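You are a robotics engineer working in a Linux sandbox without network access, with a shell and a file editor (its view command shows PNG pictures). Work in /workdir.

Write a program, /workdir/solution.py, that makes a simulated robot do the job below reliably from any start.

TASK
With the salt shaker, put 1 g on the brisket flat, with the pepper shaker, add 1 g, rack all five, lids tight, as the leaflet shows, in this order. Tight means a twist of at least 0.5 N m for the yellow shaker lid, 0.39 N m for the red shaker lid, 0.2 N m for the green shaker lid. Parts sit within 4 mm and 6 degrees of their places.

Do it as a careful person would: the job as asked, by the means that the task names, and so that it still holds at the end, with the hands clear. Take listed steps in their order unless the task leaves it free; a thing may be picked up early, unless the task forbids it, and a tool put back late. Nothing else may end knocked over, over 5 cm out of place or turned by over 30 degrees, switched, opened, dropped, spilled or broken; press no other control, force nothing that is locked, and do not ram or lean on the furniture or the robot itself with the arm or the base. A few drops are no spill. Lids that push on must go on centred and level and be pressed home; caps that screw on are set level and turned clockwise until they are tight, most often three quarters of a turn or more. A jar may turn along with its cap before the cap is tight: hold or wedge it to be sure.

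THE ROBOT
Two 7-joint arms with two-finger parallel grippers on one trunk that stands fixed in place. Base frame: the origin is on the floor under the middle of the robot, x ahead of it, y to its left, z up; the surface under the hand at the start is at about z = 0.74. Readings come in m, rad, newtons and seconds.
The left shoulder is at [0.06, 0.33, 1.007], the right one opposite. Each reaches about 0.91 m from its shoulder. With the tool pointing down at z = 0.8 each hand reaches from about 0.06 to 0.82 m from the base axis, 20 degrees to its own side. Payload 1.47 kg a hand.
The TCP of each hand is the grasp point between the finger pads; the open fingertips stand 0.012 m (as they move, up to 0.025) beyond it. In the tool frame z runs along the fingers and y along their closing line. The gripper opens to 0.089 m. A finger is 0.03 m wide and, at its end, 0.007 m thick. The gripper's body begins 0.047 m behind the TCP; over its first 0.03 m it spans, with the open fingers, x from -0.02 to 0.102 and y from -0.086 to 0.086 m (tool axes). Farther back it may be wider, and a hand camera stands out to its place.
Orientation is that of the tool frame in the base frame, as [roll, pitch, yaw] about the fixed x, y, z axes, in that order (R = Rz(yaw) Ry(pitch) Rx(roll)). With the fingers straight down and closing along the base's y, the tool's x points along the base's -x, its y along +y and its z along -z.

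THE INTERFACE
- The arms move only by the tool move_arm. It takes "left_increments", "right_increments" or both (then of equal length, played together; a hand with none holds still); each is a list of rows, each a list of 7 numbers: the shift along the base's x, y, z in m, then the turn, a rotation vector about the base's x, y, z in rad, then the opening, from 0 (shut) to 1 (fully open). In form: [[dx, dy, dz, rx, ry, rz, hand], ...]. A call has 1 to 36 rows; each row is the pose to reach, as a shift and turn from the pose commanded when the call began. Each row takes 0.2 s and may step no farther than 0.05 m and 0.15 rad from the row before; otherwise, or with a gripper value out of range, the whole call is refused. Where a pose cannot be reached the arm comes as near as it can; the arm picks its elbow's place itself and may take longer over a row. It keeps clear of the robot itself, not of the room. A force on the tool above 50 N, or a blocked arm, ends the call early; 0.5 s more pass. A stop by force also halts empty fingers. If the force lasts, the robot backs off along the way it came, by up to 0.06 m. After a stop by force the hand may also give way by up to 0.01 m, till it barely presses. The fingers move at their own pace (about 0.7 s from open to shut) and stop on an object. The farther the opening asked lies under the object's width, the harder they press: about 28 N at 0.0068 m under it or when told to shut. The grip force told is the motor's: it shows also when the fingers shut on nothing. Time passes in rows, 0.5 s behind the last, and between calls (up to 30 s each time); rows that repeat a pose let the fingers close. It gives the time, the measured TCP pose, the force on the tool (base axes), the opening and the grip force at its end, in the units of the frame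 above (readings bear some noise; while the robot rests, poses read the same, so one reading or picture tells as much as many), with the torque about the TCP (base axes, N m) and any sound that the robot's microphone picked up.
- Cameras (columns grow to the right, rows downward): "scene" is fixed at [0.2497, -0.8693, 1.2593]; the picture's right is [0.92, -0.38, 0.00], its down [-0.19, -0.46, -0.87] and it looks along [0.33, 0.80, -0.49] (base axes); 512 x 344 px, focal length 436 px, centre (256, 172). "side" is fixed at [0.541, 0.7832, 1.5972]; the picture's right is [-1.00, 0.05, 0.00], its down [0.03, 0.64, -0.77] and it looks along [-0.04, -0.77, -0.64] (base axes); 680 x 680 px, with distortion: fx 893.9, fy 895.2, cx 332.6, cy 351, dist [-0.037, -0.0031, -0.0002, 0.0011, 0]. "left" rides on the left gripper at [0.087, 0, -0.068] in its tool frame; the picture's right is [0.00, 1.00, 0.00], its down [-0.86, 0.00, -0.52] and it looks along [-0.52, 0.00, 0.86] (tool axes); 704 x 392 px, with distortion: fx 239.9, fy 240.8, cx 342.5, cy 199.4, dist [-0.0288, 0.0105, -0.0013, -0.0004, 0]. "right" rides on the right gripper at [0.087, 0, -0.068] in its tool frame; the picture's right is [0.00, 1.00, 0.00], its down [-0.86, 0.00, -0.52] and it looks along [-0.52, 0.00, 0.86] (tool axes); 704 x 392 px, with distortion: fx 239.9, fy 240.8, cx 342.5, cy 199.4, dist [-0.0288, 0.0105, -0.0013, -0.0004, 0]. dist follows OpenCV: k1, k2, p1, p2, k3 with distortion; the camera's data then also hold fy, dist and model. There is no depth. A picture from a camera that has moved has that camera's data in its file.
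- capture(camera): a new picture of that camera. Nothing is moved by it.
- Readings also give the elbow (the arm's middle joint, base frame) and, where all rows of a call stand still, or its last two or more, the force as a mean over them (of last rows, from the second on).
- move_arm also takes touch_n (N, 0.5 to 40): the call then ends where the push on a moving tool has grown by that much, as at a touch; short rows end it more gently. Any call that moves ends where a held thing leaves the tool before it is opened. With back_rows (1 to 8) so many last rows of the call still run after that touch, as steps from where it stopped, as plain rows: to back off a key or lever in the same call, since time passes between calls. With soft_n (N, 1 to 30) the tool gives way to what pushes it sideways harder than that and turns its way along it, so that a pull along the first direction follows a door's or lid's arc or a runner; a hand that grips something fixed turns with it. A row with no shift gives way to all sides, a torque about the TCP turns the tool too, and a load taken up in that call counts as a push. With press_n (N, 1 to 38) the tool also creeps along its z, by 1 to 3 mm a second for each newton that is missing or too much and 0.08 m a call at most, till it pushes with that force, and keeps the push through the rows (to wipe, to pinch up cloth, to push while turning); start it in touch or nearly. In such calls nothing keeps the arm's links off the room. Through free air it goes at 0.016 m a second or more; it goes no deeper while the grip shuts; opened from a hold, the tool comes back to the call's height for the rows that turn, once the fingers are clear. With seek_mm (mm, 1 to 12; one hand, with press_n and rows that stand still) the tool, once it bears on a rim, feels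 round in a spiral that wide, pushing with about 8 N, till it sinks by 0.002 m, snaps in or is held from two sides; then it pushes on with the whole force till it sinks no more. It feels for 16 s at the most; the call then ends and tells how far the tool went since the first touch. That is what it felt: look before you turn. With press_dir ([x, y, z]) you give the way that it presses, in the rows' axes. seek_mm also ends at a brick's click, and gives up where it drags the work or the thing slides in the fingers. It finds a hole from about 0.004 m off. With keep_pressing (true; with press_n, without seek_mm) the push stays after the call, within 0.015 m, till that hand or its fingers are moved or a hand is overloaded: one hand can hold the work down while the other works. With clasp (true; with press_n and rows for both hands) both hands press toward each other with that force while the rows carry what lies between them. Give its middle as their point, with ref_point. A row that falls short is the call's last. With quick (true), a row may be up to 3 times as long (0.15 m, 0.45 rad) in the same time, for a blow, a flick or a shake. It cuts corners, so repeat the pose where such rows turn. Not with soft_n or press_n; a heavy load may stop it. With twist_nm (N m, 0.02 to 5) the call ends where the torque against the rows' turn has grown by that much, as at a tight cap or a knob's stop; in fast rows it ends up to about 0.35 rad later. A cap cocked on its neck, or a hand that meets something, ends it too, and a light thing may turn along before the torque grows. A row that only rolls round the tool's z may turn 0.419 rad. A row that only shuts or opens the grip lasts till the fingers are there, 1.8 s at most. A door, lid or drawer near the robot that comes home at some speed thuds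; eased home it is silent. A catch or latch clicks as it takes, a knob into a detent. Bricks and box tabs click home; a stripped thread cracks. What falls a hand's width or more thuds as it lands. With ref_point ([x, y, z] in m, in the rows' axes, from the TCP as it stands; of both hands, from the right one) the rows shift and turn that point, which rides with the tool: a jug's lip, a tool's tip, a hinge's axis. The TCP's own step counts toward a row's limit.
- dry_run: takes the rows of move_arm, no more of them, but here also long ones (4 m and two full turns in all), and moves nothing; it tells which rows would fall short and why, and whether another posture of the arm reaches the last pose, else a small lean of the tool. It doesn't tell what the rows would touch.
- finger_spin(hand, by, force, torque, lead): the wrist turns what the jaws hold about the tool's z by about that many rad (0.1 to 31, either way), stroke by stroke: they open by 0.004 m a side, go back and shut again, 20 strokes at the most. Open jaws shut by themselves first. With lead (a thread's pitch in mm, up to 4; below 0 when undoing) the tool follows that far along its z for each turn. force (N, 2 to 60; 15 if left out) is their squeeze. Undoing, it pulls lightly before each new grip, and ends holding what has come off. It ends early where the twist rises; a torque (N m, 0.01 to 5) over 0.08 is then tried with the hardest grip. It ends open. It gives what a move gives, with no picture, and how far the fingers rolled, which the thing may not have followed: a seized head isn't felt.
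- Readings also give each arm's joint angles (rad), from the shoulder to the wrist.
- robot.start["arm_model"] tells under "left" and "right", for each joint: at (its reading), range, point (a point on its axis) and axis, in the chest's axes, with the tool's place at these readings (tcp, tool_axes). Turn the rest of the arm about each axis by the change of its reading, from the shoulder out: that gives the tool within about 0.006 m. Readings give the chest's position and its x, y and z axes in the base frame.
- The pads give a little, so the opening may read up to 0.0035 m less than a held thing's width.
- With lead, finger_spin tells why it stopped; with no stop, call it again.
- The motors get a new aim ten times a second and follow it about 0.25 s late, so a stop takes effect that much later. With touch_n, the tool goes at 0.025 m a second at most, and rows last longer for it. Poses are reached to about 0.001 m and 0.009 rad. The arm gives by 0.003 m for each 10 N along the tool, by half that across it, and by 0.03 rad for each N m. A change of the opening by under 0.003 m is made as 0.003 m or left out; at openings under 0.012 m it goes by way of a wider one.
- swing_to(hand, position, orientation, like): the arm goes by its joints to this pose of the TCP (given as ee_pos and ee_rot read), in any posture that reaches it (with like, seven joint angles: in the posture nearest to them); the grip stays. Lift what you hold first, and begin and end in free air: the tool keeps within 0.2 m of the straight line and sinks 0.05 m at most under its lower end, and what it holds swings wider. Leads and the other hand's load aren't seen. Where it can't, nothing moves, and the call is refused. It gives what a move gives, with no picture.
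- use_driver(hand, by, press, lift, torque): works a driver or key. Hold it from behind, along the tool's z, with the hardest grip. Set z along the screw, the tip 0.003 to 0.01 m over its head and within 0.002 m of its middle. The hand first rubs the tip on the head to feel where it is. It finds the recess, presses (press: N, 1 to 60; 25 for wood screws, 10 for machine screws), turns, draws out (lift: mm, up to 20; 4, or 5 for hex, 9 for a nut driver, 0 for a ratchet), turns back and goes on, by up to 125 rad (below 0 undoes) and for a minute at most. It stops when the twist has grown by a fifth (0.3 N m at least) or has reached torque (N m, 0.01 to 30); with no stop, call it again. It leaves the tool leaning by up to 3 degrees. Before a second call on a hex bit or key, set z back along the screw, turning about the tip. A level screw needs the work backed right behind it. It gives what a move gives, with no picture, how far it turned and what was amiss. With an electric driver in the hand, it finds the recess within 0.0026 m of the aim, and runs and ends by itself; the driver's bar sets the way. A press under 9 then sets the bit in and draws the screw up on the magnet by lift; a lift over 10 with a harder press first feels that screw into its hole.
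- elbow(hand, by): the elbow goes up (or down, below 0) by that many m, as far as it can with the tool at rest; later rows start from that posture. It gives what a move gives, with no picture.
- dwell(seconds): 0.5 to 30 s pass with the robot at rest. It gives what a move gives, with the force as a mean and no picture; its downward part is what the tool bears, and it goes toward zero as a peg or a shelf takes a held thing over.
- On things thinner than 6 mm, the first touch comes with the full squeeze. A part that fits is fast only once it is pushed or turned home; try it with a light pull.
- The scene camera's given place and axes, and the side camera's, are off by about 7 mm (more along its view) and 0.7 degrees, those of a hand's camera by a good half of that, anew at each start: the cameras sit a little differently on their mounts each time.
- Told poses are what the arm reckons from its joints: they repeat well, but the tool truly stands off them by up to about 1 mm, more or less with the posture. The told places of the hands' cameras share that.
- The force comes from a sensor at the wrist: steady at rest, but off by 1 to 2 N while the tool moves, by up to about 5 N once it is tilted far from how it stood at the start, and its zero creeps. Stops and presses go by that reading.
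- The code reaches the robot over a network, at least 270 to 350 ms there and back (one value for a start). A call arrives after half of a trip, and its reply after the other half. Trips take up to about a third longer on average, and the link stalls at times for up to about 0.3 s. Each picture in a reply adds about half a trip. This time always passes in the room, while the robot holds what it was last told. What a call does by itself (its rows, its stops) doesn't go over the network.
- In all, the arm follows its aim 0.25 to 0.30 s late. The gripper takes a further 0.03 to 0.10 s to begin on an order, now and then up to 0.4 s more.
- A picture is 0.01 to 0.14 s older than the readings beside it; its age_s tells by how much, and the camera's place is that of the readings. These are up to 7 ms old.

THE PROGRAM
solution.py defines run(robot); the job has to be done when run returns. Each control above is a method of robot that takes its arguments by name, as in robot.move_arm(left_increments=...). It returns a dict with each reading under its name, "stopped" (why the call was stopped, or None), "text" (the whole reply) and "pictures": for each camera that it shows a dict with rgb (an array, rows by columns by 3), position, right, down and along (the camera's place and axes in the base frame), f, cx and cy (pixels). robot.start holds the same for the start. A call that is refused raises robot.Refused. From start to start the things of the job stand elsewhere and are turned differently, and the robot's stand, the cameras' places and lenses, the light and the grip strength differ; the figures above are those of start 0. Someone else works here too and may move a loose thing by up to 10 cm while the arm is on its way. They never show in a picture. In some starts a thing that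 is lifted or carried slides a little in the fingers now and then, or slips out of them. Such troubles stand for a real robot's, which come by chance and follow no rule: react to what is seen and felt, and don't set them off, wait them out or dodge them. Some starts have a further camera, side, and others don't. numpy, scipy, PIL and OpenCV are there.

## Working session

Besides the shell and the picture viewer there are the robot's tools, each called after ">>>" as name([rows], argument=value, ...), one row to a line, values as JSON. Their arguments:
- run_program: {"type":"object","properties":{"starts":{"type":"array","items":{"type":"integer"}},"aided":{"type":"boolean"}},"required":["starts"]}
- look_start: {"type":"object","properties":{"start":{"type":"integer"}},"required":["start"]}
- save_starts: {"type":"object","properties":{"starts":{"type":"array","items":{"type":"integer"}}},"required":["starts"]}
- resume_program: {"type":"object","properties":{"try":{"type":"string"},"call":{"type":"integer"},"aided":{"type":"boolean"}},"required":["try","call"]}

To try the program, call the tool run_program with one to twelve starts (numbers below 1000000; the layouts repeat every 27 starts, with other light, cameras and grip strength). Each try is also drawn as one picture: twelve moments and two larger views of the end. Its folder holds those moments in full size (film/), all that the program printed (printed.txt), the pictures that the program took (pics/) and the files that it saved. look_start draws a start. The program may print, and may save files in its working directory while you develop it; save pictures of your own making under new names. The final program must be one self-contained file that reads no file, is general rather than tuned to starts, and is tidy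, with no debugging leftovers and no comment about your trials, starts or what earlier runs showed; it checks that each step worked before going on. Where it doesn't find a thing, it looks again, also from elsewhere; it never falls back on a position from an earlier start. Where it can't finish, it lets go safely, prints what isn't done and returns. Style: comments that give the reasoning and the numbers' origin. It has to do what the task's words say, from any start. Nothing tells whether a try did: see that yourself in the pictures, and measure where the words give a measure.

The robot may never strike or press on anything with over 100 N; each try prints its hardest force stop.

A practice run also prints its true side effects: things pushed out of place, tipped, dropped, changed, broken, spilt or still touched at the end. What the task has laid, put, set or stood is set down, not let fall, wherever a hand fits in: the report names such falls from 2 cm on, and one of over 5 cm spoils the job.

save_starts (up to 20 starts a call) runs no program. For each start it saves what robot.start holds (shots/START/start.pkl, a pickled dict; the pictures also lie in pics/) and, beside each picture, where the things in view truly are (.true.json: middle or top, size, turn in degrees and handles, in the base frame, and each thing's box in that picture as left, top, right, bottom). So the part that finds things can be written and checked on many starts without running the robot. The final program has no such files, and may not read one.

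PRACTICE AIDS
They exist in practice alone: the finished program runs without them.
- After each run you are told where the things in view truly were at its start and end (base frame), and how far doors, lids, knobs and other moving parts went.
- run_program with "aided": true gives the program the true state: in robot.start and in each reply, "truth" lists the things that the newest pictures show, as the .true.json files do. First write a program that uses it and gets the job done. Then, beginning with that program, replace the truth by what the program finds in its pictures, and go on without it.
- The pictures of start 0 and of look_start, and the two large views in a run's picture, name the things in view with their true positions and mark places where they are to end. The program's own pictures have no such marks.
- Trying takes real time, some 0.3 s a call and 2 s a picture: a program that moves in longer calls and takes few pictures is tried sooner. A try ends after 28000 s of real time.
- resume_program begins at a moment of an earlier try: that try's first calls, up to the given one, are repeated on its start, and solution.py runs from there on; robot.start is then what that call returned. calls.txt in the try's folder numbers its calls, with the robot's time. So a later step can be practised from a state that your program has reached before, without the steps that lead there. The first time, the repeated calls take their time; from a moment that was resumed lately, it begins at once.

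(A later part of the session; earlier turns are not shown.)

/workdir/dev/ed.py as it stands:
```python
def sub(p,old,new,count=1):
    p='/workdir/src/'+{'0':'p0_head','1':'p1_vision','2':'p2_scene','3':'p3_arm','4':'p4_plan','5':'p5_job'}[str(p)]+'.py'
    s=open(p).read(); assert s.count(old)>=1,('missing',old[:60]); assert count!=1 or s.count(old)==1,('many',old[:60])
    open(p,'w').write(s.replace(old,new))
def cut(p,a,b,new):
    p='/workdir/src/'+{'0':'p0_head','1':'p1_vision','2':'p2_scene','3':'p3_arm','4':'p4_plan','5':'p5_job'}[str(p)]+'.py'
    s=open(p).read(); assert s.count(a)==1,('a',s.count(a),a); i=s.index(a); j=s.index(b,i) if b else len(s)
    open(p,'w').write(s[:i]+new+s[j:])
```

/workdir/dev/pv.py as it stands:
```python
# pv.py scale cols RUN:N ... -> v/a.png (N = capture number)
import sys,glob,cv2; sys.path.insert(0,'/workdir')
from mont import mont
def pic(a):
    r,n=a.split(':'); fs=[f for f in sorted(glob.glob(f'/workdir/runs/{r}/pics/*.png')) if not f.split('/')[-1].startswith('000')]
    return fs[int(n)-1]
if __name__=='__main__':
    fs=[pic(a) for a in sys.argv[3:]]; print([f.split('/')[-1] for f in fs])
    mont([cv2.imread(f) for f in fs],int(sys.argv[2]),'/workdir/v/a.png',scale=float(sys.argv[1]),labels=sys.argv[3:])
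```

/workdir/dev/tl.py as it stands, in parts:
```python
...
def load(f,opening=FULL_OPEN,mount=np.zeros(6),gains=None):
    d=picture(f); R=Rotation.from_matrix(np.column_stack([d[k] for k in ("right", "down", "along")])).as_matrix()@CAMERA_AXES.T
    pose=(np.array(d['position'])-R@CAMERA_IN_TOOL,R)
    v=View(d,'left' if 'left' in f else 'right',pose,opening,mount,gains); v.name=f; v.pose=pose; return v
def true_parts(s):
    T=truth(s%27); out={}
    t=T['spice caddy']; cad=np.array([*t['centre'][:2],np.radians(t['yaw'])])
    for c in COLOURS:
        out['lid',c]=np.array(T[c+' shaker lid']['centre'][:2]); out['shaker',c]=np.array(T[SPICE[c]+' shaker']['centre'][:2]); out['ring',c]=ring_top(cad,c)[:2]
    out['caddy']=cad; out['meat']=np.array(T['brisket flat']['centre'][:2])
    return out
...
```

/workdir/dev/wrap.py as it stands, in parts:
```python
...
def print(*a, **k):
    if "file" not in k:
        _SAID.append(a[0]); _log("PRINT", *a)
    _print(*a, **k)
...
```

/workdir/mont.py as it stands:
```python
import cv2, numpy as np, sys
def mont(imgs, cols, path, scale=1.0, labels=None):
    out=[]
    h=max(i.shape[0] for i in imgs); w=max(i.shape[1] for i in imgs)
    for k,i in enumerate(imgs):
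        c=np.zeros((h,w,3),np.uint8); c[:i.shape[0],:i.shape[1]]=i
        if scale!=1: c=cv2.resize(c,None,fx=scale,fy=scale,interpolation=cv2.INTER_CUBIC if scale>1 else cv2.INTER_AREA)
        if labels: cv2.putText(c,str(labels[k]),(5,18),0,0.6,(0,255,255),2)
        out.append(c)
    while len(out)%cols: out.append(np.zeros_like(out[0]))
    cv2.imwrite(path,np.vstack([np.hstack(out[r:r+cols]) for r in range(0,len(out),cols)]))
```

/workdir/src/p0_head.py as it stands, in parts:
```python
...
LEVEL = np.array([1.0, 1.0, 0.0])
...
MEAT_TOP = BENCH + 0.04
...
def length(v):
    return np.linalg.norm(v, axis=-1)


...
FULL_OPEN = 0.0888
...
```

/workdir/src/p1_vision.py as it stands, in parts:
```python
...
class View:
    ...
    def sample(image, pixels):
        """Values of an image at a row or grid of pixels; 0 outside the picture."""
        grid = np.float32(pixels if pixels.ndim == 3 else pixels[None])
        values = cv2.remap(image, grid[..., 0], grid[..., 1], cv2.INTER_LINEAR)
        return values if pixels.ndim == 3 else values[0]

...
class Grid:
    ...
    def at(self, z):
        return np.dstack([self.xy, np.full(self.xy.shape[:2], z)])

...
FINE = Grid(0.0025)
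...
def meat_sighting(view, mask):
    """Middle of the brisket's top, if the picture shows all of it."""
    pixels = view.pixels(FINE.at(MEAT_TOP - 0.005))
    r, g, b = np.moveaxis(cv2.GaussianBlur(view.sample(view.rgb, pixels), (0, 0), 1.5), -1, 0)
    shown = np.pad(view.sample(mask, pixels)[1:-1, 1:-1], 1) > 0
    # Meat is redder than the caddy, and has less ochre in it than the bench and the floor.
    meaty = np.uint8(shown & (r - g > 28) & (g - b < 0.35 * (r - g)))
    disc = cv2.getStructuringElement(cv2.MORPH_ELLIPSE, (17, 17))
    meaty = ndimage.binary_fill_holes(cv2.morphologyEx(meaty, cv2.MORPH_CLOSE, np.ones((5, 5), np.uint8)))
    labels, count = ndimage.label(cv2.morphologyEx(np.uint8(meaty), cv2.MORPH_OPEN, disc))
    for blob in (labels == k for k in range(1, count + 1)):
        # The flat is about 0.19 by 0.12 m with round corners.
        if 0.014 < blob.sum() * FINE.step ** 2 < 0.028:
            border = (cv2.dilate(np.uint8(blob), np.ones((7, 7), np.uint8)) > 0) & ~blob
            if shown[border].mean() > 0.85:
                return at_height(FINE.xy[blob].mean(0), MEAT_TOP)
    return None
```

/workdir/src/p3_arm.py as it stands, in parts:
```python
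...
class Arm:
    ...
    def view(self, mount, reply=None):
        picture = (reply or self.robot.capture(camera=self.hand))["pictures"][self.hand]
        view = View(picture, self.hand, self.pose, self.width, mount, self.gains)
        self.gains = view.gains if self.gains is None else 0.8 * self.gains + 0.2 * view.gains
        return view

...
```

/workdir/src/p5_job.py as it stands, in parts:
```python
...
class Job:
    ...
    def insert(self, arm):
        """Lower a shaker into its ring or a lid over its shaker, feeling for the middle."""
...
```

>>> run_program(starts=[35,61,81,83,86,94,97,98,99,100,102,103], aided=true)

```text
start 35: the program ran to its end; ended at 1024 s after 495 calls; force stops 0; side effects: none; picture: runs/026_start35/film.png
truly, at the start (base frame, m): salt shaker middle [0.381, -0.12, 0.787], turned 97.0 degrees; brisket flat middle [0.565, -0.401, 0.761]; pepper shaker middle [0.519, -0.205, 0.787], turned 149.0 degrees; spice caddy middle [0.694, -0.108, 0.757], turned -96.0 degrees; garlic shaker middle [0.465, 0.055, 0.79], turned -155.0 degrees; paprika shaker middle [0.579, 0.26, 0.79], turned -59.0 degrees; thyme shaker middle [0.819, 0.166, 0.79], turned 174.0 degrees; white shaker lid middle [0.548, 0.058, 0.748], turned -113.0 degrees; black shaker lid middle [0.562, 0.16, 0.748], turned -90.0 degrees; yellow shaker lid middle [0.71, 0.234, 0.748], turned -69.0 degrees; red shaker lid middle [0.657, 0.145, 0.748], turned -113.0 degrees; green shaker lid middle [0.753, 0.081, 0.748], turned -84.0 degrees; small sheet pan middle [0.572, -0.4, 0.749], turned -93.0 degrees; zucchini slice middle [0.599, 0.73, 0.76], turned 7.0 degrees; skewer pan middle [0.613, 0.58, 0.752], turned -90.0 degrees;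 white prep board middle [0.635, 0.805, 0.744], turned -90.0 degrees
truly, at the end (base frame, m): salt shaker middle [0.662, -0.064, 0.799], turned 114.0 degrees; brisket flat middle [0.565, -0.401, 0.761]; pepper shaker middle [0.652, -0.143, 0.799], turned 137.0 degrees; spice caddy middle [0.693, -0.107, 0.757], turned -96.0 degrees; garlic shaker middle [0.737, -0.038, 0.802], turned 11.0 degrees; paprika shaker middle [0.729, -0.11, 0.802], turned -5.0 degrees; thyme shaker middle [0.72, -0.185, 0.802], turned -53.0 degrees; white shaker lid middle [0.662, -0.064, 0.842], turned -97.0 degrees; black shaker lid middle [0.652, -0.143, 0.842], turned -95.0 degrees; yellow shaker lid middle [0.737, -0.038, 0.847], turned -77.0 degrees; red shaker lid middle [0.729, -0.11, 0.847], turned -32.0 degrees; green shaker lid middle [0.72, -0.185, 0.847], turned 29.0 degrees; charcoal basket middle [0.432, -0.655, 0.77], turned 0.0 degrees; charcoal briquette middle [0.398, -0.787, 0.754], turned -87.0 degrees; charcoal briquette middle [0.471, -0.787, 0.754], turned -92.0 degrees; smoker lid middle [0.61, -0.712, 0.792], turned -90.0 degrees
Seasoned, racked and capped.

start 61: the program ran to its end; ended at 975 s after 474 calls; force stops 0; side effects: none; picture: runs/026_start61/film.png
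truly, at the start (base frame, m): salt shaker middle [0.455, -0.312, 0.787], turned 156.0 degrees; brisket flat middle [0.631, -0.501, 0.761]; pepper shaker middle [0.375, -0.176, 0.787], turned -2.0 degrees; spice caddy middle [0.677, -0.228, 0.757], turned -91.0 degrees; garlic shaker middle [0.747, 0.137, 0.79], turned -106.0 degrees; paprika shaker middle [0.47, -0.085, 0.79], turned 107.0 degrees; thyme shaker middle [0.548, -0.098, 0.79], turned -53.0 degrees; white shaker lid middle [0.486, 0.007, 0.748], turned -79.0 degrees; black shaker lid middle [0.567, 0.012, 0.748], turned -105.0 degrees; yellow shaker lid middle [0.773, 0.061, 0.748], turned -75.0 degrees; red shaker lid middle [0.701, 0.028, 0.748], turned -97.0 degrees; green shaker lid middle [0.77, -0.022, 0.748], turned -90.0 degrees; skewer crown middle [0.616, 0.28, 0.757], turned -90.0 degrees; steel skewer middle [0.715, 0.206, 0.818], turned -90.0 degrees; steel skewer middle [0.715, 0.268, 0.818], turned -90.0 degrees; small sheet pan middle [0.639, -0.5, 0.749], turned -88.0 degrees
truly, at the end (base frame, m): salt shaker middle [0.641, -0.187, 0.799], turned 95.0 degrees; brisket flat middle [0.631, -0.501, 0.761]; pepper shaker middle [0.639, -0.267, 0.799], turned -24.0 degrees; spice caddy middle [0.675, -0.228, 0.757], turned -91.0 degrees; garlic shaker middle [0.713, -0.155, 0.802], turned -50.0 degrees; paprika shaker middle [0.711, -0.228, 0.802], turned -82.0 degrees; thyme shaker middle [0.71, -0.302, 0.802], turned 89.0 degrees; white shaker lid middle [0.641, -0.187, 0.842], turned -119.0 degrees; black shaker lid middle [0.639, -0.267, 0.842], turned -134.0 degrees; yellow shaker lid middle [0.713, -0.155, 0.847], turned -2.0 degrees; red shaker lid middle [0.711, -0.228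, 0.847], turned -6.0 degrees; green shaker lid middle [0.71, -0.302, 0.847], turned 6.0 degrees; charcoal basket middle [0.432, -0.755, 0.77], turned 0.0 degrees; zucchini slice middle [0.599, 0.63, 0.76], turned 7.0 degrees; skewer pan middle [0.613, 0.48, 0.752], turned -90.0 degrees; small sheet pan middle [0.639, -0.5, 0.749], turned -88.0 degrees
Seasoned, racked and capped.

start 81: the program ran to its end; ended at 965 s after 472 calls; force stops 0; side effects: none; picture: runs/026_start81/film.png
truly, at the start (base frame, m): salt shaker middle [0.45, -0.261, 0.787], turned 135.0 degrees; brisket flat middle [0.555, -0.491, 0.761]; pepper shaker middle [0.537, -0.258, 0.787], turned 74.0 degrees; spice caddy middle [0.681, -0.221, 0.757], turned -99.0 degrees; garlic shaker middle [0.472, -0.127, 0.79], turned -164.0 degrees; paprika shaker middle [0.669, -0.034, 0.79], turned 176.0 degrees; thyme shaker middle [0.631, 0.137, 0.79], turned 157.0 degrees; white shaker lid middle [0.462, -0.021, 0.748], turned -75.0 degrees; black shaker lid middle [0.554, 0.075, 0.748], turned -86.0 degrees; yellow shaker lid middle [0.772, 0.111, 0.748], turned -88.0 degrees; red shaker lid middle [0.698, 0.058, 0.748], turned -106.0 degrees; green shaker lid middle [0.743, -0.02, 0.748], turned -89.0 degrees; zucchini slice middle [0.599, 0.63, 0.76], turned 7.0 degrees; small sheet pan middle [0.563, -0.491, 0.749], turned -99.0 degrees; skewer pan middle [0.613, 0.48, 0.752], turned -90.0 degrees; white prep board middle [0.635, 0.705, 0.744], turned -90.0 degrees
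truly, at the end (base frame, m): salt shaker middle [0.651, -0.175, 0.799], turned 151.0 degrees; brisket flat middle [0.555, -0.491, 0.761]; pepper shaker middle [0.636, -0.255, 0.799], turned 73.0 degrees; spice caddy middle [0.679, -0.221, 0.757], turned -99.0 degrees; garlic shaker middle [0.726, -0.153, 0.802], turned 19.0 degrees; paprika shaker middle [0.716, -0.226, 0.802], turned -32.0 degrees; thyme shaker middle [0.704, -0.3, 0.802], turned -51.0 degrees; white shaker lid middle [0.651, -0.175, 0.842], turned -68.0 degrees; black shaker lid middle [0.636, -0.255, 0.842], turned -133.0 degrees; yellow shaker lid middle [0.726, -0.153, 0.847], turned -9.0 degrees; red shaker lid middle [0.716, -0.226, 0.847], turned -45.0 degrees; green shaker lid middle [0.704, -0.3, 0.847], turned 3.0 degrees; charcoal basket middle [0.432, -0.755, 0.77], turned 0.0 degrees; small sheet pan middle [0.563, -0.491, 0.749], turned -99.0 degrees; skewer pan middle [0.613, 0.48, 0.752], turned -90.0 degrees; white prep board middle [0.635, 0.705, 0.744], turned -90.0 degrees
Seasoned, racked and capped.

start 83: the program ran to its end; ended at 1138 s after 552 calls; force stops 0; side effects: none; picture: runs/026_start83/film.png
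truly, at the start (base frame, m): salt shaker middle [0.496, -0.147, 0.787], turned 70.0 degrees; brisket flat middle [0.543, -0.41, 0.761]; pepper shaker middle [0.438, -0.011, 0.787], turned -125.0 degrees; spice caddy middle [0.699, -0.162, 0.757], turned -87.0 degrees; garlic shaker middle [0.541, -0.063, 0.79], turned -93.0 degrees; paprika shaker middle [0.859, 0.158, 0.79], turned 127.0 degrees; thyme shaker middle [0.407, 0.09, 0.79], turned 131.0 degrees; white shaker lid middle [0.548, 0.017, 0.748], turned -80.0 degrees; black shaker lid middle [0.576, 0.119, 0.748], turned -92.0 degrees; yellow shaker lid middle [0.768, 0.097, 0.748], turned -93.0 degrees; red shaker lid middle [0.698, 0.106, 0.748], turned -93.0 degrees; green shaker lid middle [0.681, 0.011, 0.748], turned -90.0 degrees; zucchini slice middle [0.598, 0.68, 0.76], turned 7.0 degrees; small sheet pan middle [0.55, -0.409, 0.749], turned -89.0 degrees; white prep board middle [0.635, 0.755, 0.744], turned -90.0 degrees; skewer pan middle [0.613, 0.53, 0.752], turned -90.0 degrees
truly, at the end (base frame, m): salt shaker middle [0.659, -0.123, 0.799], turned 64.0 degrees; brisket flat middle [0.543, -0.41, 0.761]; pepper shaker middle [0.664, -0.203, 0.799], turned -153.0 degrees; spice caddy middle [0.697, -0.161, 0.757], turned -87.0 degrees; garlic shaker middle [0.729, -0.085, 0.802], turned 76.0 degrees; paprika shaker middle [0.733, -0.159, 0.802], turned -108.0 degrees; thyme shaker middle [0.736, -0.233, 0.802], turned -105.0 degrees; white shaker lid middle [0.659, -0.123, 0.842], turned -67.0 degrees; black shaker lid middle [0.664, -0.203, 0.842], turned -118.0 degrees; yellow shaker lid middle [0.729, -0.085, 0.847], turned -88.0 degrees; red shaker lid middle [0.733, -0.159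, 0.847], turned 13.0 degrees; green shaker lid middle [0.736, -0.233, 0.847], turned -12.0 degrees; charcoal basket middle [0.432, -0.705, 0.77], turned 0.0 degrees; small sheet pan middle [0.55, -0.409, 0.749], turned -89.0 degrees; zucchini slice middle [0.598, 0.68, 0.76], turned 7.0 degrees; skewer pan middle [0.613, 0.53, 0.752], turned -90.0 degrees
Trouble: the salt shaker slipped out of the fingers
Seasoned, racked and capped.

start 86: the program ran to its end; ended at 1128 s after 535 calls; force stops 0; side effects: none; picture: runs/026_start86/film.png
truly, at the start (base frame, m): salt shaker middle [0.586, -0.112, 0.787], turned -36.0 degrees; brisket flat middle [0.661, -0.391, 0.761]; pepper shaker middle [0.49, -0.039, 0.787], turned -128.0 degrees; spice caddy middle [0.728, -0.114, 0.757], turned -98.0 degrees; garlic shaker middle [0.495, 0.121, 0.79], turned -98.0 degrees; paprika shaker middle [0.486, -0.125, 0.79], turned -33.0 degrees; thyme shaker middle [0.686, 0.28, 0.79], turned -20.0 degrees; white shaker lid middle [0.58, 0.075, 0.748], turned -90.0 degrees; black shaker lid middle [0.63, 0.16, 0.748], turned -90.0 degrees; yellow shaker lid middle [0.738, 0.057, 0.748], turned -108.0 degrees; red shaker lid middle [0.716, 0.156, 0.748], turned -91.0 degrees; green shaker lid middle [0.82, 0.122, 0.748], turned -86.0 degrees; small sheet pan middle [0.669, -0.389, 0.749], turned -91.0 degrees; skewer crown middle [0.665, 0.38, 0.757], turned -90.0 degrees
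truly, at the end (base frame, m): salt shaker middle [0.699, -0.068, 0.799], turned -46.0 degrees; brisket flat middle [0.661, -0.391, 0.761]; pepper shaker middle [0.687, -0.147, 0.799], turned -163.0 degrees; spice caddy middle [0.727, -0.113, 0.757], turned -98.0 degrees; garlic shaker middle [0.775, -0.045, 0.802], turned 61.0 degrees; paprika shaker middle [0.764, -0.118, 0.802], turned 155.0 degrees; thyme shaker middle [0.753, -0.192, 0.802], turned 68.0 degrees; white shaker lid middle [0.699, -0.068, 0.842], turned -90.0 degrees; black shaker lid middle [0.687, -0.147, 0.842], turned -81.0 degrees; yellow shaker lid middle [0.775, -0.045, 0.847], turned -8.0 degrees; red shaker lid middle [0.764, -0.118, 0.847], turned 1.0 degrees; green shaker lid middle [0.753, -0.192, 0.847], turned 70.0 degrees; charcoal basket middle [0.482, -0.655, 0.77], turned 0.0 degrees; charcoal briquette middle [0.448, -0.787, 0.754], turned -87.0 degrees; charcoal briquette middle [0.521, -0.787, 0.754], turned -92.0 degrees; smoker lid middle [0.66, -0.712, 0.792], turned -90.0 degrees
Seasoned, racked and capped.

start 94: the program ran to its end; ended at 971 s after 456 calls; force stops 0; side effects: none; picture: runs/026_start94/film.png
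truly, at the start (base frame, m): salt shaker middle [0.451, -0.075, 0.787], turned -15.0 degrees; brisket flat middle [0.619, -0.472, 0.761]; pepper shaker middle [0.488, -0.304, 0.787], turned 163.0 degrees; spice caddy middle [0.661, -0.199, 0.757], turned -72.0 degrees; garlic shaker middle [0.497, 0.094, 0.79], turned 171.0 degrees; paprika shaker middle [0.495, -0.229, 0.79], turned -93.0 degrees; thyme shaker middle [0.621, -0.025, 0.79], turned 7.0 degrees; white shaker lid middle [0.519, -0.018, 0.748], turned -104.0 degrees; black shaker lid middle [0.584, 0.062, 0.748], turned -89.0 degrees; yellow shaker lid middle [0.74, 0.13, 0.748], turned -81.0 degrees; red shaker lid middle [0.665, 0.047, 0.748], turned -94.0 degrees; green shaker lid middle [0.77, -0.022, 0.748], turned -90.0 degrees; zucchini slice middle [0.598, 0.63, 0.76], turned 7.0 degrees; skewer pan middle [0.613, 0.48, 0.752], turned -90.0 degrees; white prep board middle [0.635, 0.705, 0.744], turned -90.0 degrees; onion slice middle [0.745, 0.63, 0.761], turned 41.0 degrees
truly, at the end (base frame, m): salt shaker middle [0.614, -0.173, 0.799], turned -48.0 degrees; brisket flat middle [0.619, -0.472, 0.761]; pepper shaker middle [0.639, -0.248, 0.799], turned 122.0 degrees; spice caddy middle [0.66, -0.2, 0.757], turned -72.0 degrees; garlic shaker middle [0.671, -0.119, 0.802], turned 1.0 degrees; paprika shaker middle [0.693, -0.188, 0.802], turned 17.0 degrees; thyme shaker middle [0.716, -0.258, 0.802], turned 151.0 degrees; white shaker lid middle [0.614, -0.173, 0.842], turned -123.0 degrees; black shaker lid middle [0.639, -0.248, 0.842], turned -103.0 degrees; yellow shaker lid middle [0.671, -0.119, 0.847], turned -70.0 degrees; red shaker lid middle [0.693, -0.188, 0.847],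 turned -86.0 degrees; green shaker lid middle [0.716, -0.258, 0.847], turned -52.0 degrees; charcoal basket middle [0.432, -0.755, 0.77], turned 0.0 degrees; zucchini slice middle [0.598, 0.63, 0.76], turned 7.0 degrees; skewer pan middle [0.613, 0.48, 0.752], turned -90.0 degrees; small sheet pan middle [0.627, -0.47, 0.749], turned -86.0 degrees
Seasoned, racked and capped.

start 97: the program ran to its end; ended at 945 s after 460 calls; force stops 0; side effects: none; picture: runs/026_start97/film.png
truly, at the start (base frame, m): salt shaker middle [0.412, -0.064, 0.787], turned 3.0 degrees; brisket flat middle [0.661, -0.404, 0.761]; pepper shaker middle [0.466, -0.318, 0.787], turned -159.0 degrees; spice caddy middle [0.69, -0.114, 0.757], turned -108.0 degrees; garlic shaker middle [0.566, 0.234, 0.79], turned -104.0 degrees; paprika shaker middle [0.532, -0.169, 0.79], turned 176.0 degrees; thyme shaker middle [0.876, 0.157, 0.79], turned 151.0 degrees; white shaker lid middle [0.534, 0.011, 0.748], turned -114.0 degrees; black shaker lid middle [0.546, 0.1, 0.748], turned -83.0 degrees; yellow shaker lid middle [0.687, 0.075, 0.748], turned -116.0 degrees; red shaker lid middle [0.667, 0.167, 0.748], turned -82.0 degrees; green shaker lid middle [0.804, 0.073, 0.748], turned -81.0 degrees; skewer pan middle [0.663, 0.58, 0.752], turned -90.0 degrees; zucchini slice middle [0.648, 0.73, 0.76], turned 7.0 degrees; skewer crown middle [0.665, 0.38, 0.757], turned -90.0 degrees; white prep board middle [0.685, 0.805, 0.744], turned -90.0 degrees
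truly, at the end (base frame, m): salt shaker middle [0.668, -0.064, 0.799], turned 6.0 degrees; brisket flat middle [0.661, -0.404, 0.761]; pepper shaker middle [0.642, -0.141, 0.799], turned -177.0 degrees; spice caddy middle [0.689, -0.114, 0.757], turned -109.0 degrees; garlic shaker middle [0.747, -0.055, 0.802], turned 49.0 degrees; paprika shaker middle [0.723, -0.126, 0.802], turned -3.0 degrees; thyme shaker middle [0.699, -0.196, 0.802], turned -68.0 degrees; white shaker lid middle [0.668, -0.064, 0.842], turned -117.0 degrees; black shaker lid middle [0.642, -0.141, 0.842], turned -80.0 degrees; yellow shaker lid middle [0.747, -0.055, 0.847], turned -44.0 degrees; red shaker lid middle [0.723, -0.126, 0.847], turned -15.0 degrees; green shaker lid middle [0.699, -0.196, 0.847], turned -22.0 degrees; charcoal basket middle [0.482, -0.655, 0.77], turned 0.0 degrees; smoker lid middle [0.66, -0.712, 0.792], turned -90.0 degrees; skewer pan middle [0.663, 0.58, 0.752], turned -90.0 degrees
Seasoned, racked and capped.

start 98: the program ran to its end; ended at 363 s after 176 calls; force stops 0; side effects: none; picture: runs/026_start98/film.png
truly, at the start (base frame, m): salt shaker middle [0.546, -0.113, 0.787], turned -54.0 degrees; brisket flat middle [0.624, -0.424, 0.761]; pepper shaker middle [0.356, -0.155, 0.787], turned 124.0 degrees; spice caddy middle [0.69, -0.164, 0.757], turned -85.0 degrees; garlic shaker middle [0.442, -0.018, 0.79], turned -162.0 degrees; paprika shaker middle [0.678, 0.017, 0.79], turned 11.0 degrees; thyme shaker middle [0.652, 0.199, 0.79], turned 91.0 degrees; white shaker lid middle [0.522, -0.013, 0.748], turned -73.0 degrees; black shaker lid middle [0.582, 0.113, 0.748], turned -105.0 degrees; yellow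 shaker lid middle [0.77, 0.111, 0.748], turned -95.0 degrees; red shaker lid middle [0.674, 0.126, 0.748], turned -96.0 degrees; green shaker lid middle [0.77, 0.028, 0.748], turned -90.0 degrees; zucchini slice middle [0.598, 0.68, 0.76], turned 7.0 degrees; skewer pan middle [0.613, 0.53, 0.752], turned -90.0 degrees; small sheet pan middle [0.631, -0.422, 0.749], turned -90.0 degrees; white prep board middle [0.635, 0.755, 0.744], turned -90.0 degrees
truly, at the end (base frame, m): salt shaker middle [0.546, -0.113, 0.787], turned -54.0 degrees; brisket flat middle [0.624, -0.424, 0.761]; pepper shaker middle [0.356, -0.155, 0.787], turned 124.0 degrees; spice caddy middle [0.69, -0.164, 0.757], turned -85.0 degrees; garlic shaker middle [0.442, -0.018, 0.79], turned -162.0 degrees; paprika shaker middle [0.678, 0.017, 0.79], turned 11.0 degrees; thyme shaker middle [0.652, 0.199, 0.79], turned 91.0 degrees; white shaker lid middle [0.522, -0.013, 0.748], turned -73.0 degrees; black shaker lid middle [0.582, 0.113, 0.748], turned -105.0 degrees; yellow shaker lid middle [0.77, 0.111, 0.748], turned -95.0 degrees; red shaker lid middle [0.674, 0.126, 0.748], turned -96.0 degrees; green shaker lid middle [0.77, 0.028, 0.748], turned -90.0 degrees; leaflet middle [0.896, -0.2, 0.873], turned -90.0 degrees; small sheet pan middle [0.631, -0.422, 0.749], turned -90.0 degrees; zucchini slice middle [0.598, 0.68, 0.76], turned 7.0 degrees; skewer pan middle [0.613, 0.53, 0.752], turned -90.0 degrees
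Trouble: no hand gets at the salt shaker
Trouble: no hand gets at the salt shaker
Trouble: no hand gets at the salt shaker
Trouble: no hand gets at the salt shaker
ABORTED

start 99: the program ran to its end; ended at 978 s after 474 calls; force stops 0; side effects: none; picture: runs/026_start99/film.png
truly, at the start (base frame, m): salt shaker middle [0.479, -0.113, 0.787], turned 6.0 degrees; brisket flat middle [0.632, -0.335, 0.761]; pepper shaker middle [0.499, 0.069, 0.787], turned -123.0 degrees; spice caddy middle [0.677, -0.083, 0.757], turned -86.0 degrees; garlic shaker middle [0.647, 0.311, 0.79], turned 144.0 degrees; paprika shaker middle [0.413, 0.172, 0.79], turned 159.0 degrees; thyme shaker middle [0.387, 0.023, 0.79], turned 124.0 degrees; white shaker lid middle [0.618, 0.115, 0.748], turned -99.0 degrees; black shaker lid middle [0.532, 0.243, 0.748], turned -83.0 degrees; yellow shaker lid middle [0.737, 0.259, 0.748], turned -72.0 degrees; red shaker lid middle [0.646, 0.197, 0.748], turned -97.0 degrees; green shaker lid middle [0.753, 0.132, 0.748], turned -99.0 degrees; small sheet pan middle [0.64, -0.334, 0.749], turned -92.0 degrees; skewer pan middle [0.613, 0.63, 0.752], turned -90.0 degrees; zucchini slice middle [0.598, 0.78, 0.76], turned 7.0 degrees; skewer crown middle [0.615, 0.43, 0.757], turned -90.0 degrees
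truly, at the end (base frame, m): salt shaker middle [0.638, -0.044, 0.799], turned 19.0 degrees; brisket flat middle [0.632, -0.335, 0.761]; pepper shaker middle [0.643, -0.124, 0.799], turned -145.0 degrees; spice caddy middle [0.676, -0.082, 0.757], turned -87.0 degrees; garlic shaker middle [0.709, -0.006, 0.802], turned -160.0 degrees; paprika shaker middle [0.713, -0.08, 0.802], turned -40.0 degrees; thyme shaker middle [0.717, -0.153, 0.802], turned -107.0 degrees; white shaker lid middle [0.638, -0.044, 0.842], turned -126.0 degrees; black shaker lid middle [0.643, -0.124, 0.842], turned -81.0 degrees; yellow shaker lid middle [0.709, -0.006, 0.847], turned -95.0 degrees; red shaker lid middle [0.713, -0.08, 0.847], turned -5.0 degrees; green shaker lid middle [0.717, -0.153, 0.847], turned -27.0 degrees; charcoal basket middle [0.432, -0.605, 0.77], turned 0.0 degrees; charcoal briquette middle [0.398, -0.737, 0.754], turned -87.0 degrees; charcoal briquette middle [0.471, -0.737, 0.754], turned -92.0 degrees; smoker lid middle [0.61, -0.662, 0.792], turned -90.0 degrees
Seasoned, racked and capped.

start 100: the program ran to its end; ended at 355 s after 176 calls; force stops 0; side effects: none; picture: runs/026_start100/film.png
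truly, at the start (base frame, m): salt shaker middle [0.404, -0.257, 0.787], turned 177.0 degrees; brisket flat middle [0.625, -0.422, 0.761]; pepper shaker middle [0.605, 0.032, 0.787], turned -122.0 degrees; spice caddy middle [0.677, -0.163, 0.757], turned -93.0 degrees; garlic shaker middle [0.461, -0.126, 0.79], turned 27.0 degrees; paprika shaker middle [0.434, 0.034, 0.79], turned 0.0 degrees; thyme shaker middle [0.774, 0.099, 0.79], turned 154.0 degrees; white shaker lid middle [0.519, -0.011, 0.748], turned -100.0 degrees; black shaker lid middle [0.564, 0.108, 0.748], turned -88.0 degrees; yellow shaker lid middle [0.735, 0.189, 0.748], turned -81.0 degrees; red shaker lid middle [0.65, 0.156, 0.748], turned -90.0 degrees; green shaker lid middle [0.716, 0.005, 0.748], turned -96.0 degrees; small sheet pan middle [0.633, -0.42, 0.749], turned -83.0 degrees
truly, at the end (base frame, m): salt shaker middle [0.404, -0.257, 0.787], turned 177.0 degrees; brisket flat middle [0.625, -0.422, 0.761]; pepper shaker middle [0.605, 0.032, 0.787], turned -122.0 degrees; spice caddy middle [0.677, -0.163, 0.757], turned -93.0 degrees; garlic shaker middle [0.461, -0.126, 0.79], turned 27.0 degrees; paprika shaker middle [0.434, 0.034, 0.79], turned 0.0 degrees; thyme shaker middle [0.774, 0.099, 0.79], turned 154.0 degrees; white shaker lid middle [0.519, -0.011, 0.748], turned -100.0 degrees; black shaker lid middle [0.564, 0.108, 0.748], turned -88.0 degrees; yellow shaker lid middle [0.735, 0.189, 0.748], turned -81.0 degrees; red shaker lid middle [0.65, 0.156, 0.748], turned -90.0 degrees; green shaker lid middle [0.716, 0.005, 0.748], turned -96.0 degrees; leaflet middle [0.896, -0.2, 0.873], turned -90.0 degrees; small sheet pan middle [0.633, -0.42, 0.749],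 turned -83.0 degrees; zucchini slice middle [0.598, 0.68, 0.76], turned 7.0 degrees; skewer pan middle [0.613, 0.53, 0.752], turned -90.0 degrees
Trouble: no hand gets at the salt shaker
Trouble: no hand gets at the salt shaker
Trouble: no hand gets at the salt shaker
Trouble: no hand gets at the salt shaker
ABORTED

start 102: the program ran to its end; ended at 992 s after 477 calls; force stops 0; side effects: none; picture: runs/026_start102/film.png
truly, at the start (base frame, m): salt shaker middle [0.445, 0.011, 0.787], turned -65.0 degrees; brisket flat middle [0.55, -0.393, 0.761]; pepper shaker middle [0.516, -0.133, 0.787], turned -108.0 degrees; spice caddy middle [0.698, -0.11, 0.757], turned -96.0 degrees; garlic shaker middle [0.559, -0.006, 0.79], turned -162.0 degrees; paprika shaker middle [0.42, -0.183, 0.79], turned -55.0 degrees; thyme shaker middle [0.473, 0.207, 0.79], turned 104.0 degrees; white shaker lid middle [0.57, 0.074, 0.748], turned -103.0 degrees; black shaker lid middle [0.563, 0.161, 0.748], turned -85.0 degrees; yellow shaker lid middle [0.779, 0.159, 0.748], turned -97.0 degrees; red shaker lid middle [0.654, 0.085, 0.748], turned -89.0 degrees; green shaker lid middle [0.763, 0.066, 0.748], turned -103.0 degrees; small sheet pan middle [0.558, -0.393, 0.749], turned -96.0 degrees; skewer crown middle [0.615, 0.38, 0.757], turned -90.0 degrees; steel skewer middle [0.715, 0.306, 0.818], turned -90.0 degrees; steel skewer middle [0.715, 0.368, 0.818], turned -90.0 degrees
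truly, at the end (base frame, m): salt shaker middle [0.667, -0.066, 0.799], turned -143.0 degrees; brisket flat middle [0.55, -0.393, 0.761]; pepper shaker middle [0.657, -0.145, 0.799], turned -115.0 degrees; spice caddy middle [0.697, -0.11, 0.757], turned -96.0 degrees; garlic shaker middle [0.741, -0.041, 0.802], turned 12.0 degrees; paprika shaker middle [0.733, -0.112, 0.802], turned 95.0 degrees; thyme shaker middle [0.727, -0.187, 0.802], turned -143.0 degrees; white shaker lid middle [0.667, -0.066, 0.842], turned -103.0 degrees; black shaker lid middle [0.657, -0.145, 0.842], turned -83.0 degrees; yellow shaker lid middle [0.741, -0.041, 0.847], turned -66.0 degrees; red shaker lid middle [0.733, -0.112, 0.847], turned -3.0 degrees; green shaker lid middle [0.727, -0.187, 0.847], turned 7.0 degrees; charcoal basket middle [0.432, -0.655, 0.77], turned 0.0 degrees; charcoal briquette middle [0.398, -0.787, 0.754], turned -87.0 degrees; charcoal briquette middle [0.471, -0.787, 0.754], turned -92.0 degrees; smoker lid middle [0.61, -0.712, 0.792], turned -90.0 degrees
Seasoned, racked and capped.

start 103: the program ran to its end; ended at 1107 s after 545 calls; force stops 0; side effects: none; picture: runs/026_start103/film.png
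truly, at the start (base frame, m): salt shaker middle [0.52, -0.05, 0.787], turned -90.0 degrees; brisket flat middle [0.556, -0.345, 0.761]; pepper shaker middle [0.525, -0.138, 0.787], turned -116.0 degrees; spice caddy middle [0.676, -0.067, 0.757], turned -85.0 degrees; garlic shaker middle [0.393, 0.146, 0.79], turned 140.0 degrees; paprika shaker middle [0.496, 0.056, 0.79], turned -100.0 degrees; thyme shaker middle [0.427, -0.02, 0.79], turned -95.0 degrees; white shaker lid middle [0.53, 0.125, 0.748], turned -90.0 degrees; black shaker lid middle [0.577, 0.195, 0.748], turned -91.0 degrees; yellow shaker lid middle [0.664, 0.14, 0.748], turned -94.0 degrees; red shaker lid middle [0.735, 0.205, 0.748], turned -93.0 degrees; green shaker lid middle [0.775, 0.135, 0.748], turned -95.0 degrees; small sheet pan middle [0.564, -0.343, 0.749], turned -85.0 degrees; skewer crown middle [0.615, 0.43, 0.757], turned -90.0 degrees; steel skewer middle [0.715, 0.356, 0.818], turned -90.0 degrees
truly, at the end (base frame, m): salt shaker middle [0.635, -0.03, 0.799], turned -117.0 degrees; brisket flat middle [0.556, -0.345, 0.761]; pepper shaker middle [0.643, -0.11, 0.799], turned -117.0 degrees; spice caddy middle [0.675, -0.067, 0.757], turned -85.0 degrees; garlic shaker middle [0.704, 0.011, 0.802], turned -78.0 degrees; paprika shaker middle [0.711, -0.064, 0.802], turned 78.0 degrees; thyme shaker middle [0.717, -0.137, 0.802], turned 44.0 degrees; white shaker lid middle [0.635, -0.03, 0.842], turned -76.0 degrees; black shaker lid middle [0.643, -0.11, 0.842], turned -143.0 degrees; yellow shaker lid middle [0.704, 0.011, 0.847], turned -74.0 degrees; red shaker lid middle [0.711, -0.064, 0.847], turned -60.0 degrees; green shaker lid middle [0.717, -0.137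, 0.847], turned -21.0 degrees; charcoal basket middle [0.432, -0.605, 0.77], turned 0.0 degrees; charcoal briquette middle [0.398, -0.737, 0.754], turned -87.0 degrees; charcoal briquette middle [0.471, -0.737, 0.754], turned -92.0 degrees; smoker lid middle [0.61, -0.662, 0.792], turned -90.0 degrees
Trouble: the paprika shaker slipped out of the fingers
Seasoned, racked and capped.
```

```bash
cd /workdir; python3 dev/stat.py 026 2>&1 | cut -c1-260; for s in 98 100; do grep -vE "^  [0-9]" runs/026_start$s/log.txt | head -40 | cut -c1-160 | uniq -c | head -14;  grep take_in runs/026_start$s/log.txt | head -1 | sed 's/.*caddy/caddy/'; done
```

```text
35 surveys 1 tq ['0.310', '0.484', '0.648'] ins 1111113111 snapF ['11.6', '13.7'] [] [] moved 0 shift 1 dry 0
61 surveys 1 tq ['0.415', '0.548', '0.622'] ins 1114211111 snapF ['12.5', '12.8'] [] [] moved 0 shift 1 dry 0
81 surveys 1 tq ['0.327', '0.530', '0.654'] ins 2111112111 snapF ['12.1', '11.6'] [] [] moved 0 shift 0 dry 0
83 surveys 2 tq ['0.269', '0.558', '0.667'] ins 1111142111 snapF ['12.9', '12.3'] [] [] moved 0 shift 1 dry 0
86 surveys 1 tq ['0.281', '0.503', '0.595'] ins 1112111111 snapF ['11.0', '11.6'] [] [] moved 0 shift 3 dry 0
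94 surveys 1 tq ['0.254', '0.490', '0.647'] ins 1111111111 snapF ['13.4', '13.4'] [] [] moved 0 shift 1 dry 0
97 surveys 1 tq ['0.289', '0.528', '0.623'] ins 1111112111 snapF ['11.6', '11.3'] [] [] moved 0 shift 0 dry 0
98 surveys 4 tq [] ins  snapF [] [] [] moved 0 shift -2 dry 0
99 surveys 1 tq ['0.310', '0.519', '0.721'] ins 1121121111 snapF ['11.1', '10.7'] [] [] moved 0 shift 1 dry 0
100 surveys 4 tq [] ins  snapF [] [] [] moved 0 shift -2 dry 0
102 surveys 1 tq ['0.274', '0.473', '0.658'] ins 2111121111 snapF ['14.7', '13.3'] [] [] moved 0 shift 1 dry 0
103 surveys 2 tq ['0.322', '0.495', '0.688'] ins 1121312211 snapF ['11.6', '11.9'] [] [] moved 0 shift 1 dry 0
      1 > survey _ t0
      1   take_in missing [] cpu 14.2 {'thyme shaker': '[651.0,198.0,840.0]', 'paprika shaker': '[677.0,17.0,840.0]', 'garlic shaker': '[441.0,-18.0,840.0]', 'pepper sh
      1 > season white t60
      1 < side_hold None cpu 0.7
      1 < side_hold None cpu 0.8
      1 < side_hold None cpu 0.7
      1 < side_hold None cpu 0.8
      1 < side_hold None cpu 0.7
      1 < side_hold None cpu 0.4
      1 < side_hold None cpu 0.6
      1 < side_hold None cpu 0.7
      1 < side_hold None cpu 0.6
      2 < side_hold None cpu 0.5
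      1 < side_hold None cpu 0.4
caddy [ 0.68918435 -0.16351947 -1.47747197] meat [ 0.61054914 -0.65552164  0.78      ] mounts {'left': '[-0.1,1.5,5.8,0.4,0.9,0.2]', 'right': '[0.1,-1.9,-3.0,-1.7,2.1,1.1]'}
      1 > survey _ t0
      1   take_in missing [] cpu 14.3 {'thyme shaker': '[775.0,99.0,840.0]', 'paprika shaker': '[435.0,33.0,840.0]', 'garlic shaker': '[463.0,-127.0,840.0]', 'pepper sh
      1 > season white t58
      2 < side_hold None cpu 0.7
      1 < side_hold None cpu 0.6
      1 < side_hold None cpu 0.5
      1 < side_hold None cpu 0.7
      1 < side_hold None cpu 0.5
      1 < side_hold None cpu 0.4
      2 < side_hold None cpu 0.5
      1 < side_hold None cpu 0.6
      4 < side_hold None cpu 0.5
      3 < side_hold None cpu 0.4
      3 < side_hold None cpu 0.5
caddy [ 0.67839381 -0.16419273 -1.61728087] meat [ 0.61079344 -0.6546361   0.78      ] mounts {'left': '[-1.0,2.3,-4.0,-4.6,3.2,-5.4]', 'right': '[3.1,1.6,-4.4,-3.9,-1.4,-4.9]'}
```

```bash
cd /workdir; python3 dev/pv.py 1.0 2 026_start98:6 026_start98:7 026_start100:6 026_start100:7 026_start81:6 026_start97:6
```

```text
['025_right.png', '029_right.png', '025_right.png', '028_right.png', '025_right.png', '025_right.png']
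```

View /workdir/v/a.png

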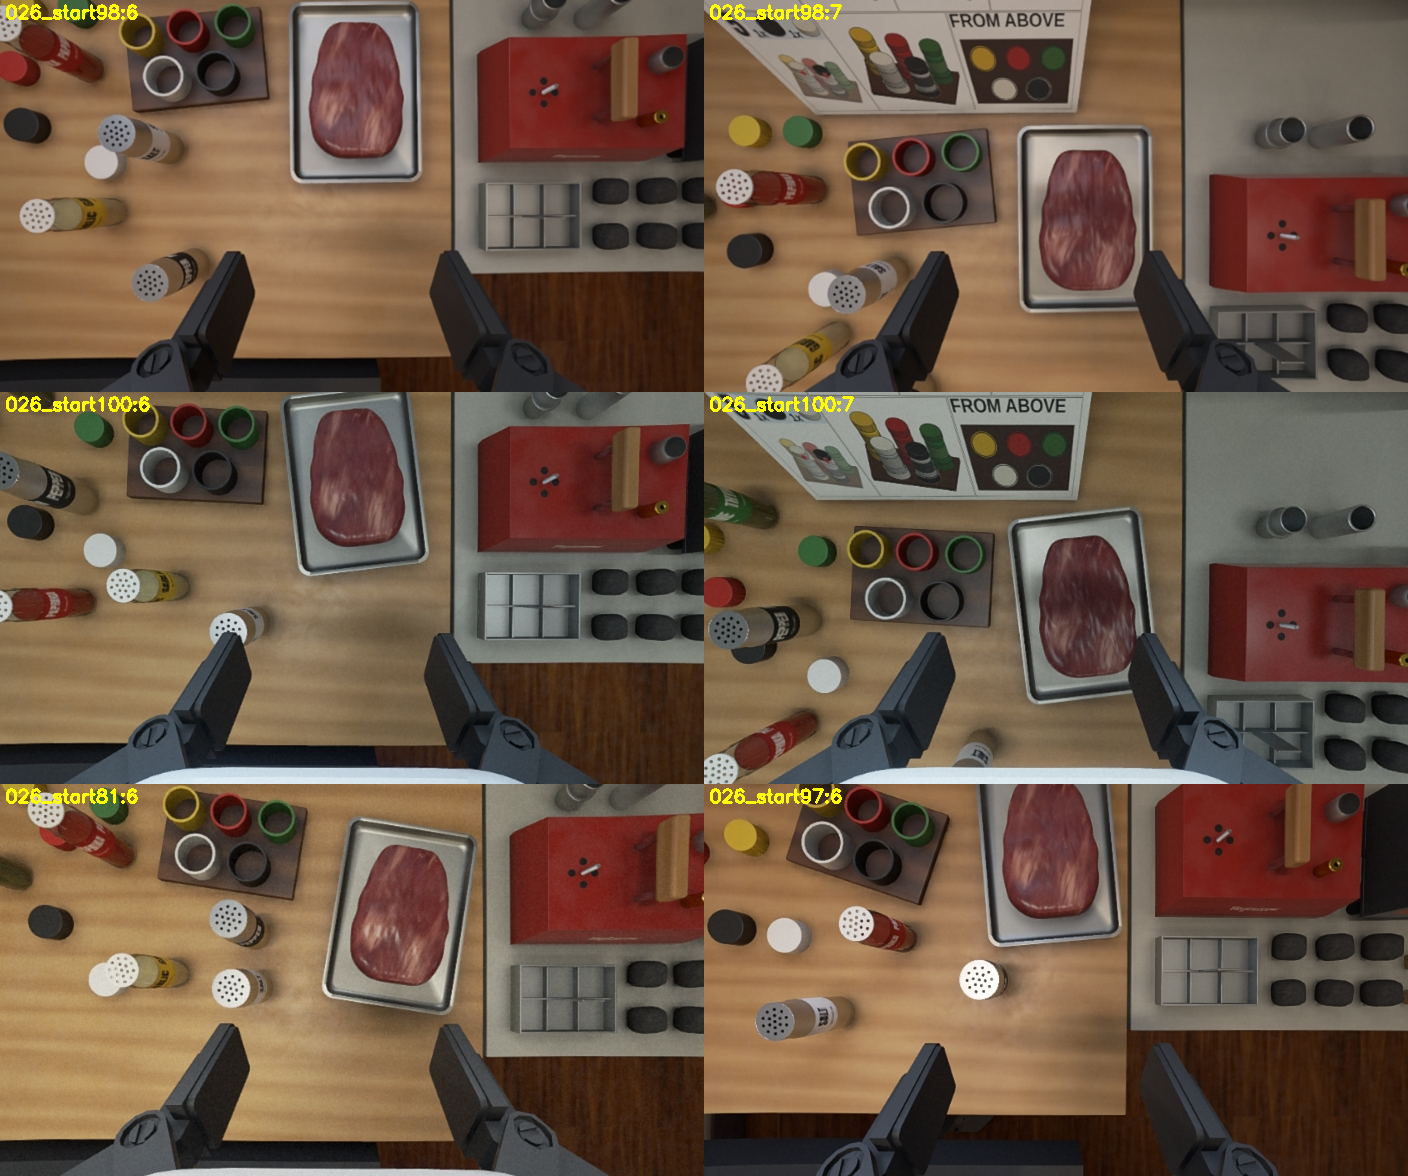

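```bash
cd /workdir; cat > dev/t_meat.py <<'E'
exec(open('/workdir/dev/tb.py').read())
def blobs(view):
    mask=view.clear
    pixels = view.pixels(FINE.at(MEAT_TOP - 0.005))
    rgb=cv2.GaussianBlur(view.sample(view.rgb, pixels), (0, 0), 1.5)
    r, g, b = np.moveaxis(rgb, -1, 0)
    shown = np.pad(view.sample(mask, pixels)[1:-1, 1:-1], 1) > 0
    meaty = np.uint8(shown & (r - g > 28) & (g - b < 0.35 * (r - g)))
    disc = cv2.getStructuringElement(cv2.MORPH_ELLIPSE, (17, 17))
    meaty = ndimage.binary_fill_holes(cv2.morphologyEx(meaty, cv2.MORPH_CLOSE, np.ones((5, 5), np.uint8)))
    labels, count = ndimage.label(cv2.morphologyEx(np.uint8(meaty), cv2.MORPH_OPEN, disc))
    for blob in (labels == k for k in range(1, count + 1)):
        if 0.008 < blob.sum() * FINE.step ** 2 < 0.035:
            border = (cv2.dilate(np.uint8(blob), np.ones((7, 7), np.uint8)) > 0) & ~blob
            yield FINE.xy[blob].mean(0), blob.sum()*FINE.step**2, shown[border].mean(), np.median(g[blob]/r[blob]), np.mean(~shown[blob|border])
rows=[]
for d in sorted(glob.glob('runs/02[3-6]_*')):
    run=d.split('/')[1]; s=int(run.split('start')[1]); tm=true_parts(s)['meat']; g=None; good=0
    for n in range(6,12):
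        f=pic(f'{run}:{n}'); v=load(f,FULL_OPEN,np.zeros(6),g); g=v.gains
        for xy,a,sh,sat,cutoff in blobs(v): rows.append((s,n,length(xy-tm),a,sh,sat,cutoff))
R=np.array(rows); np.save('v/meat.npy',R)
T=R[R[:,2]<0.05]; F=R[R[:,2]>=0.05]
for nm,X in (('true',T),('false',F)):
    print(nm,len(X)); print(np.percentile(X[:,2:],[0,2,10,50,90,98,100],axis=0).round(3))
ok=(T[:,3]>0.014)&(T[:,3]<0.028)&(T[:,4]>0.85)
print({int(s):int(np.sum(ok&(T[:,0]==s))) for s in np.unique(R[:,0])}); print(np.percentile(T[ok,2],[50,90,100]))
E
python3 dev/t_meat.py
```

```text
true 160
[[0.    0.009 0.56  0.476 0.   ]
 [0.001 0.015 0.64  0.486 0.   ]
 [0.003 0.017 0.719 0.492 0.   ]
 [0.008 0.024 0.907 0.522 0.017]
 [0.035 0.026 1.    0.601 0.062]
 [0.043 0.027 1.    0.622 0.08 ]
 [0.047 0.028 1.    0.657 0.103]]
false 145
[[0.051 0.008 0.403 0.28  0.   ]
 [0.055 0.008 0.412 0.288 0.011]
 [0.155 0.009 0.465 0.296 0.017]
 [0.227 0.016 0.752 0.325 0.053]
 [0.27  0.03  0.99  0.512 0.131]
 [0.307 0.034 0.992 0.529 0.162]
 [0.312 0.035 1.    0.537 0.175]]
{28: 3, 30: 4, 31: 3, 33: 3, 34: 2, 35: 4, 37: 2, 38: 2, 39: 4, 41: 2, 42: 3, 47: 2, 54: 1, 55: 3, 56: 2, 57: 4, 58: 2, 59: 4, 60: 3, 61: 6, 62: 2, 63: 4, 64: 2, 65: 2, 66: 4, 67: 1, 81: 1, 83: 2, 86: 4, 94: 2, 97: 4, 98: 4, 99: 4, 100: 4, 102: 2, 103: 3}
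[0.006  0.0143 0.0264]
```

```bash
cd /workdir; python3 - <<'E'
import sys; sys.path.insert(0,'dev')
from ed import *
sub(1,'''    shown = np.pad(view.sample(mask, pixels)[1:-1, 1:-1], 1) > 0
    # Meat is redder than the caddy, and has less ochre in it than the bench and the floor.
    meaty = np.uint8(shown & (r - g > 28) & (g - b < 0.35 * (r - g)))
''','''    shown = np.pad(view.sample(mask, pixels)[4:-4, 4:-4], 4) > 0
    # Meat is redder than the caddy, and has less ochre in it than the bench and the floor.
    # It has half as much green as red; the smoker's red paint has under a third.
    meaty = np.uint8(shown & (r - g > 28) & (g - b < 0.35 * (r - g)) & (g > 0.39 * r))
''')
sub(1,'0.014 < blob.sum() * FINE.step ** 2 < 0.028','0.016 < blob.sum() * FINE.step ** 2 < 0.031')
E
cat > dev/t_meat2.py <<'E'
exec(open('/workdir/dev/tb.py').read())
for d in sorted(glob.glob('runs/02[3-9]_*')):
    run=d.split('/')[1]; s=int(run.split('start')[1]); tm=true_parts(s)['meat']; g=None; out=[]
    for n in range(1,12):
        f=pic(f'{run}:{n}'); v=load(f,FULL_OPEN,np.zeros(6),g); g=v.gains
        m=meat_sighting(v,v.clear)
        if m is not None: out.append((length((m-v.place)*LEVEL),n,round(length(m[:2]-tm)*1e3)))
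    print(s,[o[1:] for o in sorted(out)],end=' | ')
E
python3 dev/t_meat2.py
```

```text
28 [(7, 4), (6, 4), (11, 7)] | 30 [(7, 8), (6, 6), (11, 8), (9, 4)] | 31 [(7, 4), (6, 3), (11, 6)] | 33 [(7, 1), (6, 10), (11, 6)] | 34 [(6, 6), (11, 17)] | 35 [(7, 7), (6, 4)] | 37 [(6, 4), (7, 4)] | 38 [(7, 14), (6, 3)] | 39 [(7, 2), (6, 6), (11, 2), (9, 11)] | 41 [(6, 3), (7, 2)] | 42 [(6, 5), (7, 2), (11, 13), (3, 18), (5, 21)] | 47 [(7, 20), (6, 6)] | 54 [(6, 2)] | 56 [(6, 4), (7, 1)] | 57 [(7, 6), (6, 8), (11, 8), (9, 7)] | 58 [(7, 6), (6, 7), (11, 10)] | 60 [(7, 7), (6, 2), (9, 12)] | 61 [(7, 26), (6, 6), (11, 18)] | 64 [(6, 4), (7, 5), (5, 62)] | 66 [(7, 5), (6, 11), (11, 3), (9, 5)] | 55 [(7, 2), (6, 3), (11, 0)] | 59 [(7, 8), (6, 3), (11, 13), (9, 10)] | 62 [(7, 5), (6, 6), (5, 24)] | 63 [(6, 7), (7, 273), (11, 5), (9, 7)] | 65 [(6, 2), (11, 20)] | 67 [(6, 0)] | 100 [(7, 9), (6, 3), (11, 12), (9, 14)] | 102 [(6, 10), (7, 3), (5, 14)] | 103 [(7, 3), (6, 4), (11, 15), (5, 12)] | 35 [(7, 6), (6, 3)] | 61 [(7, 26), (6, 6), (11, 18)] | 81 [(6, 3)] | 83 [(6, 6), (7, 10), (5, 33)] | 86 [(7, 4), (6, 8), (11, 2), (9, 15)] | 94 [(6, 9), (11, 22)] | 97 [(7, 2), (6, 7), (11, 5), (9, 6)] | 98 [(7, 4), (6, 6), (11, 10), (9, 14)] | 99 [(7, 5), (6, 5), (11, 7), (9, 11)] | 
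```

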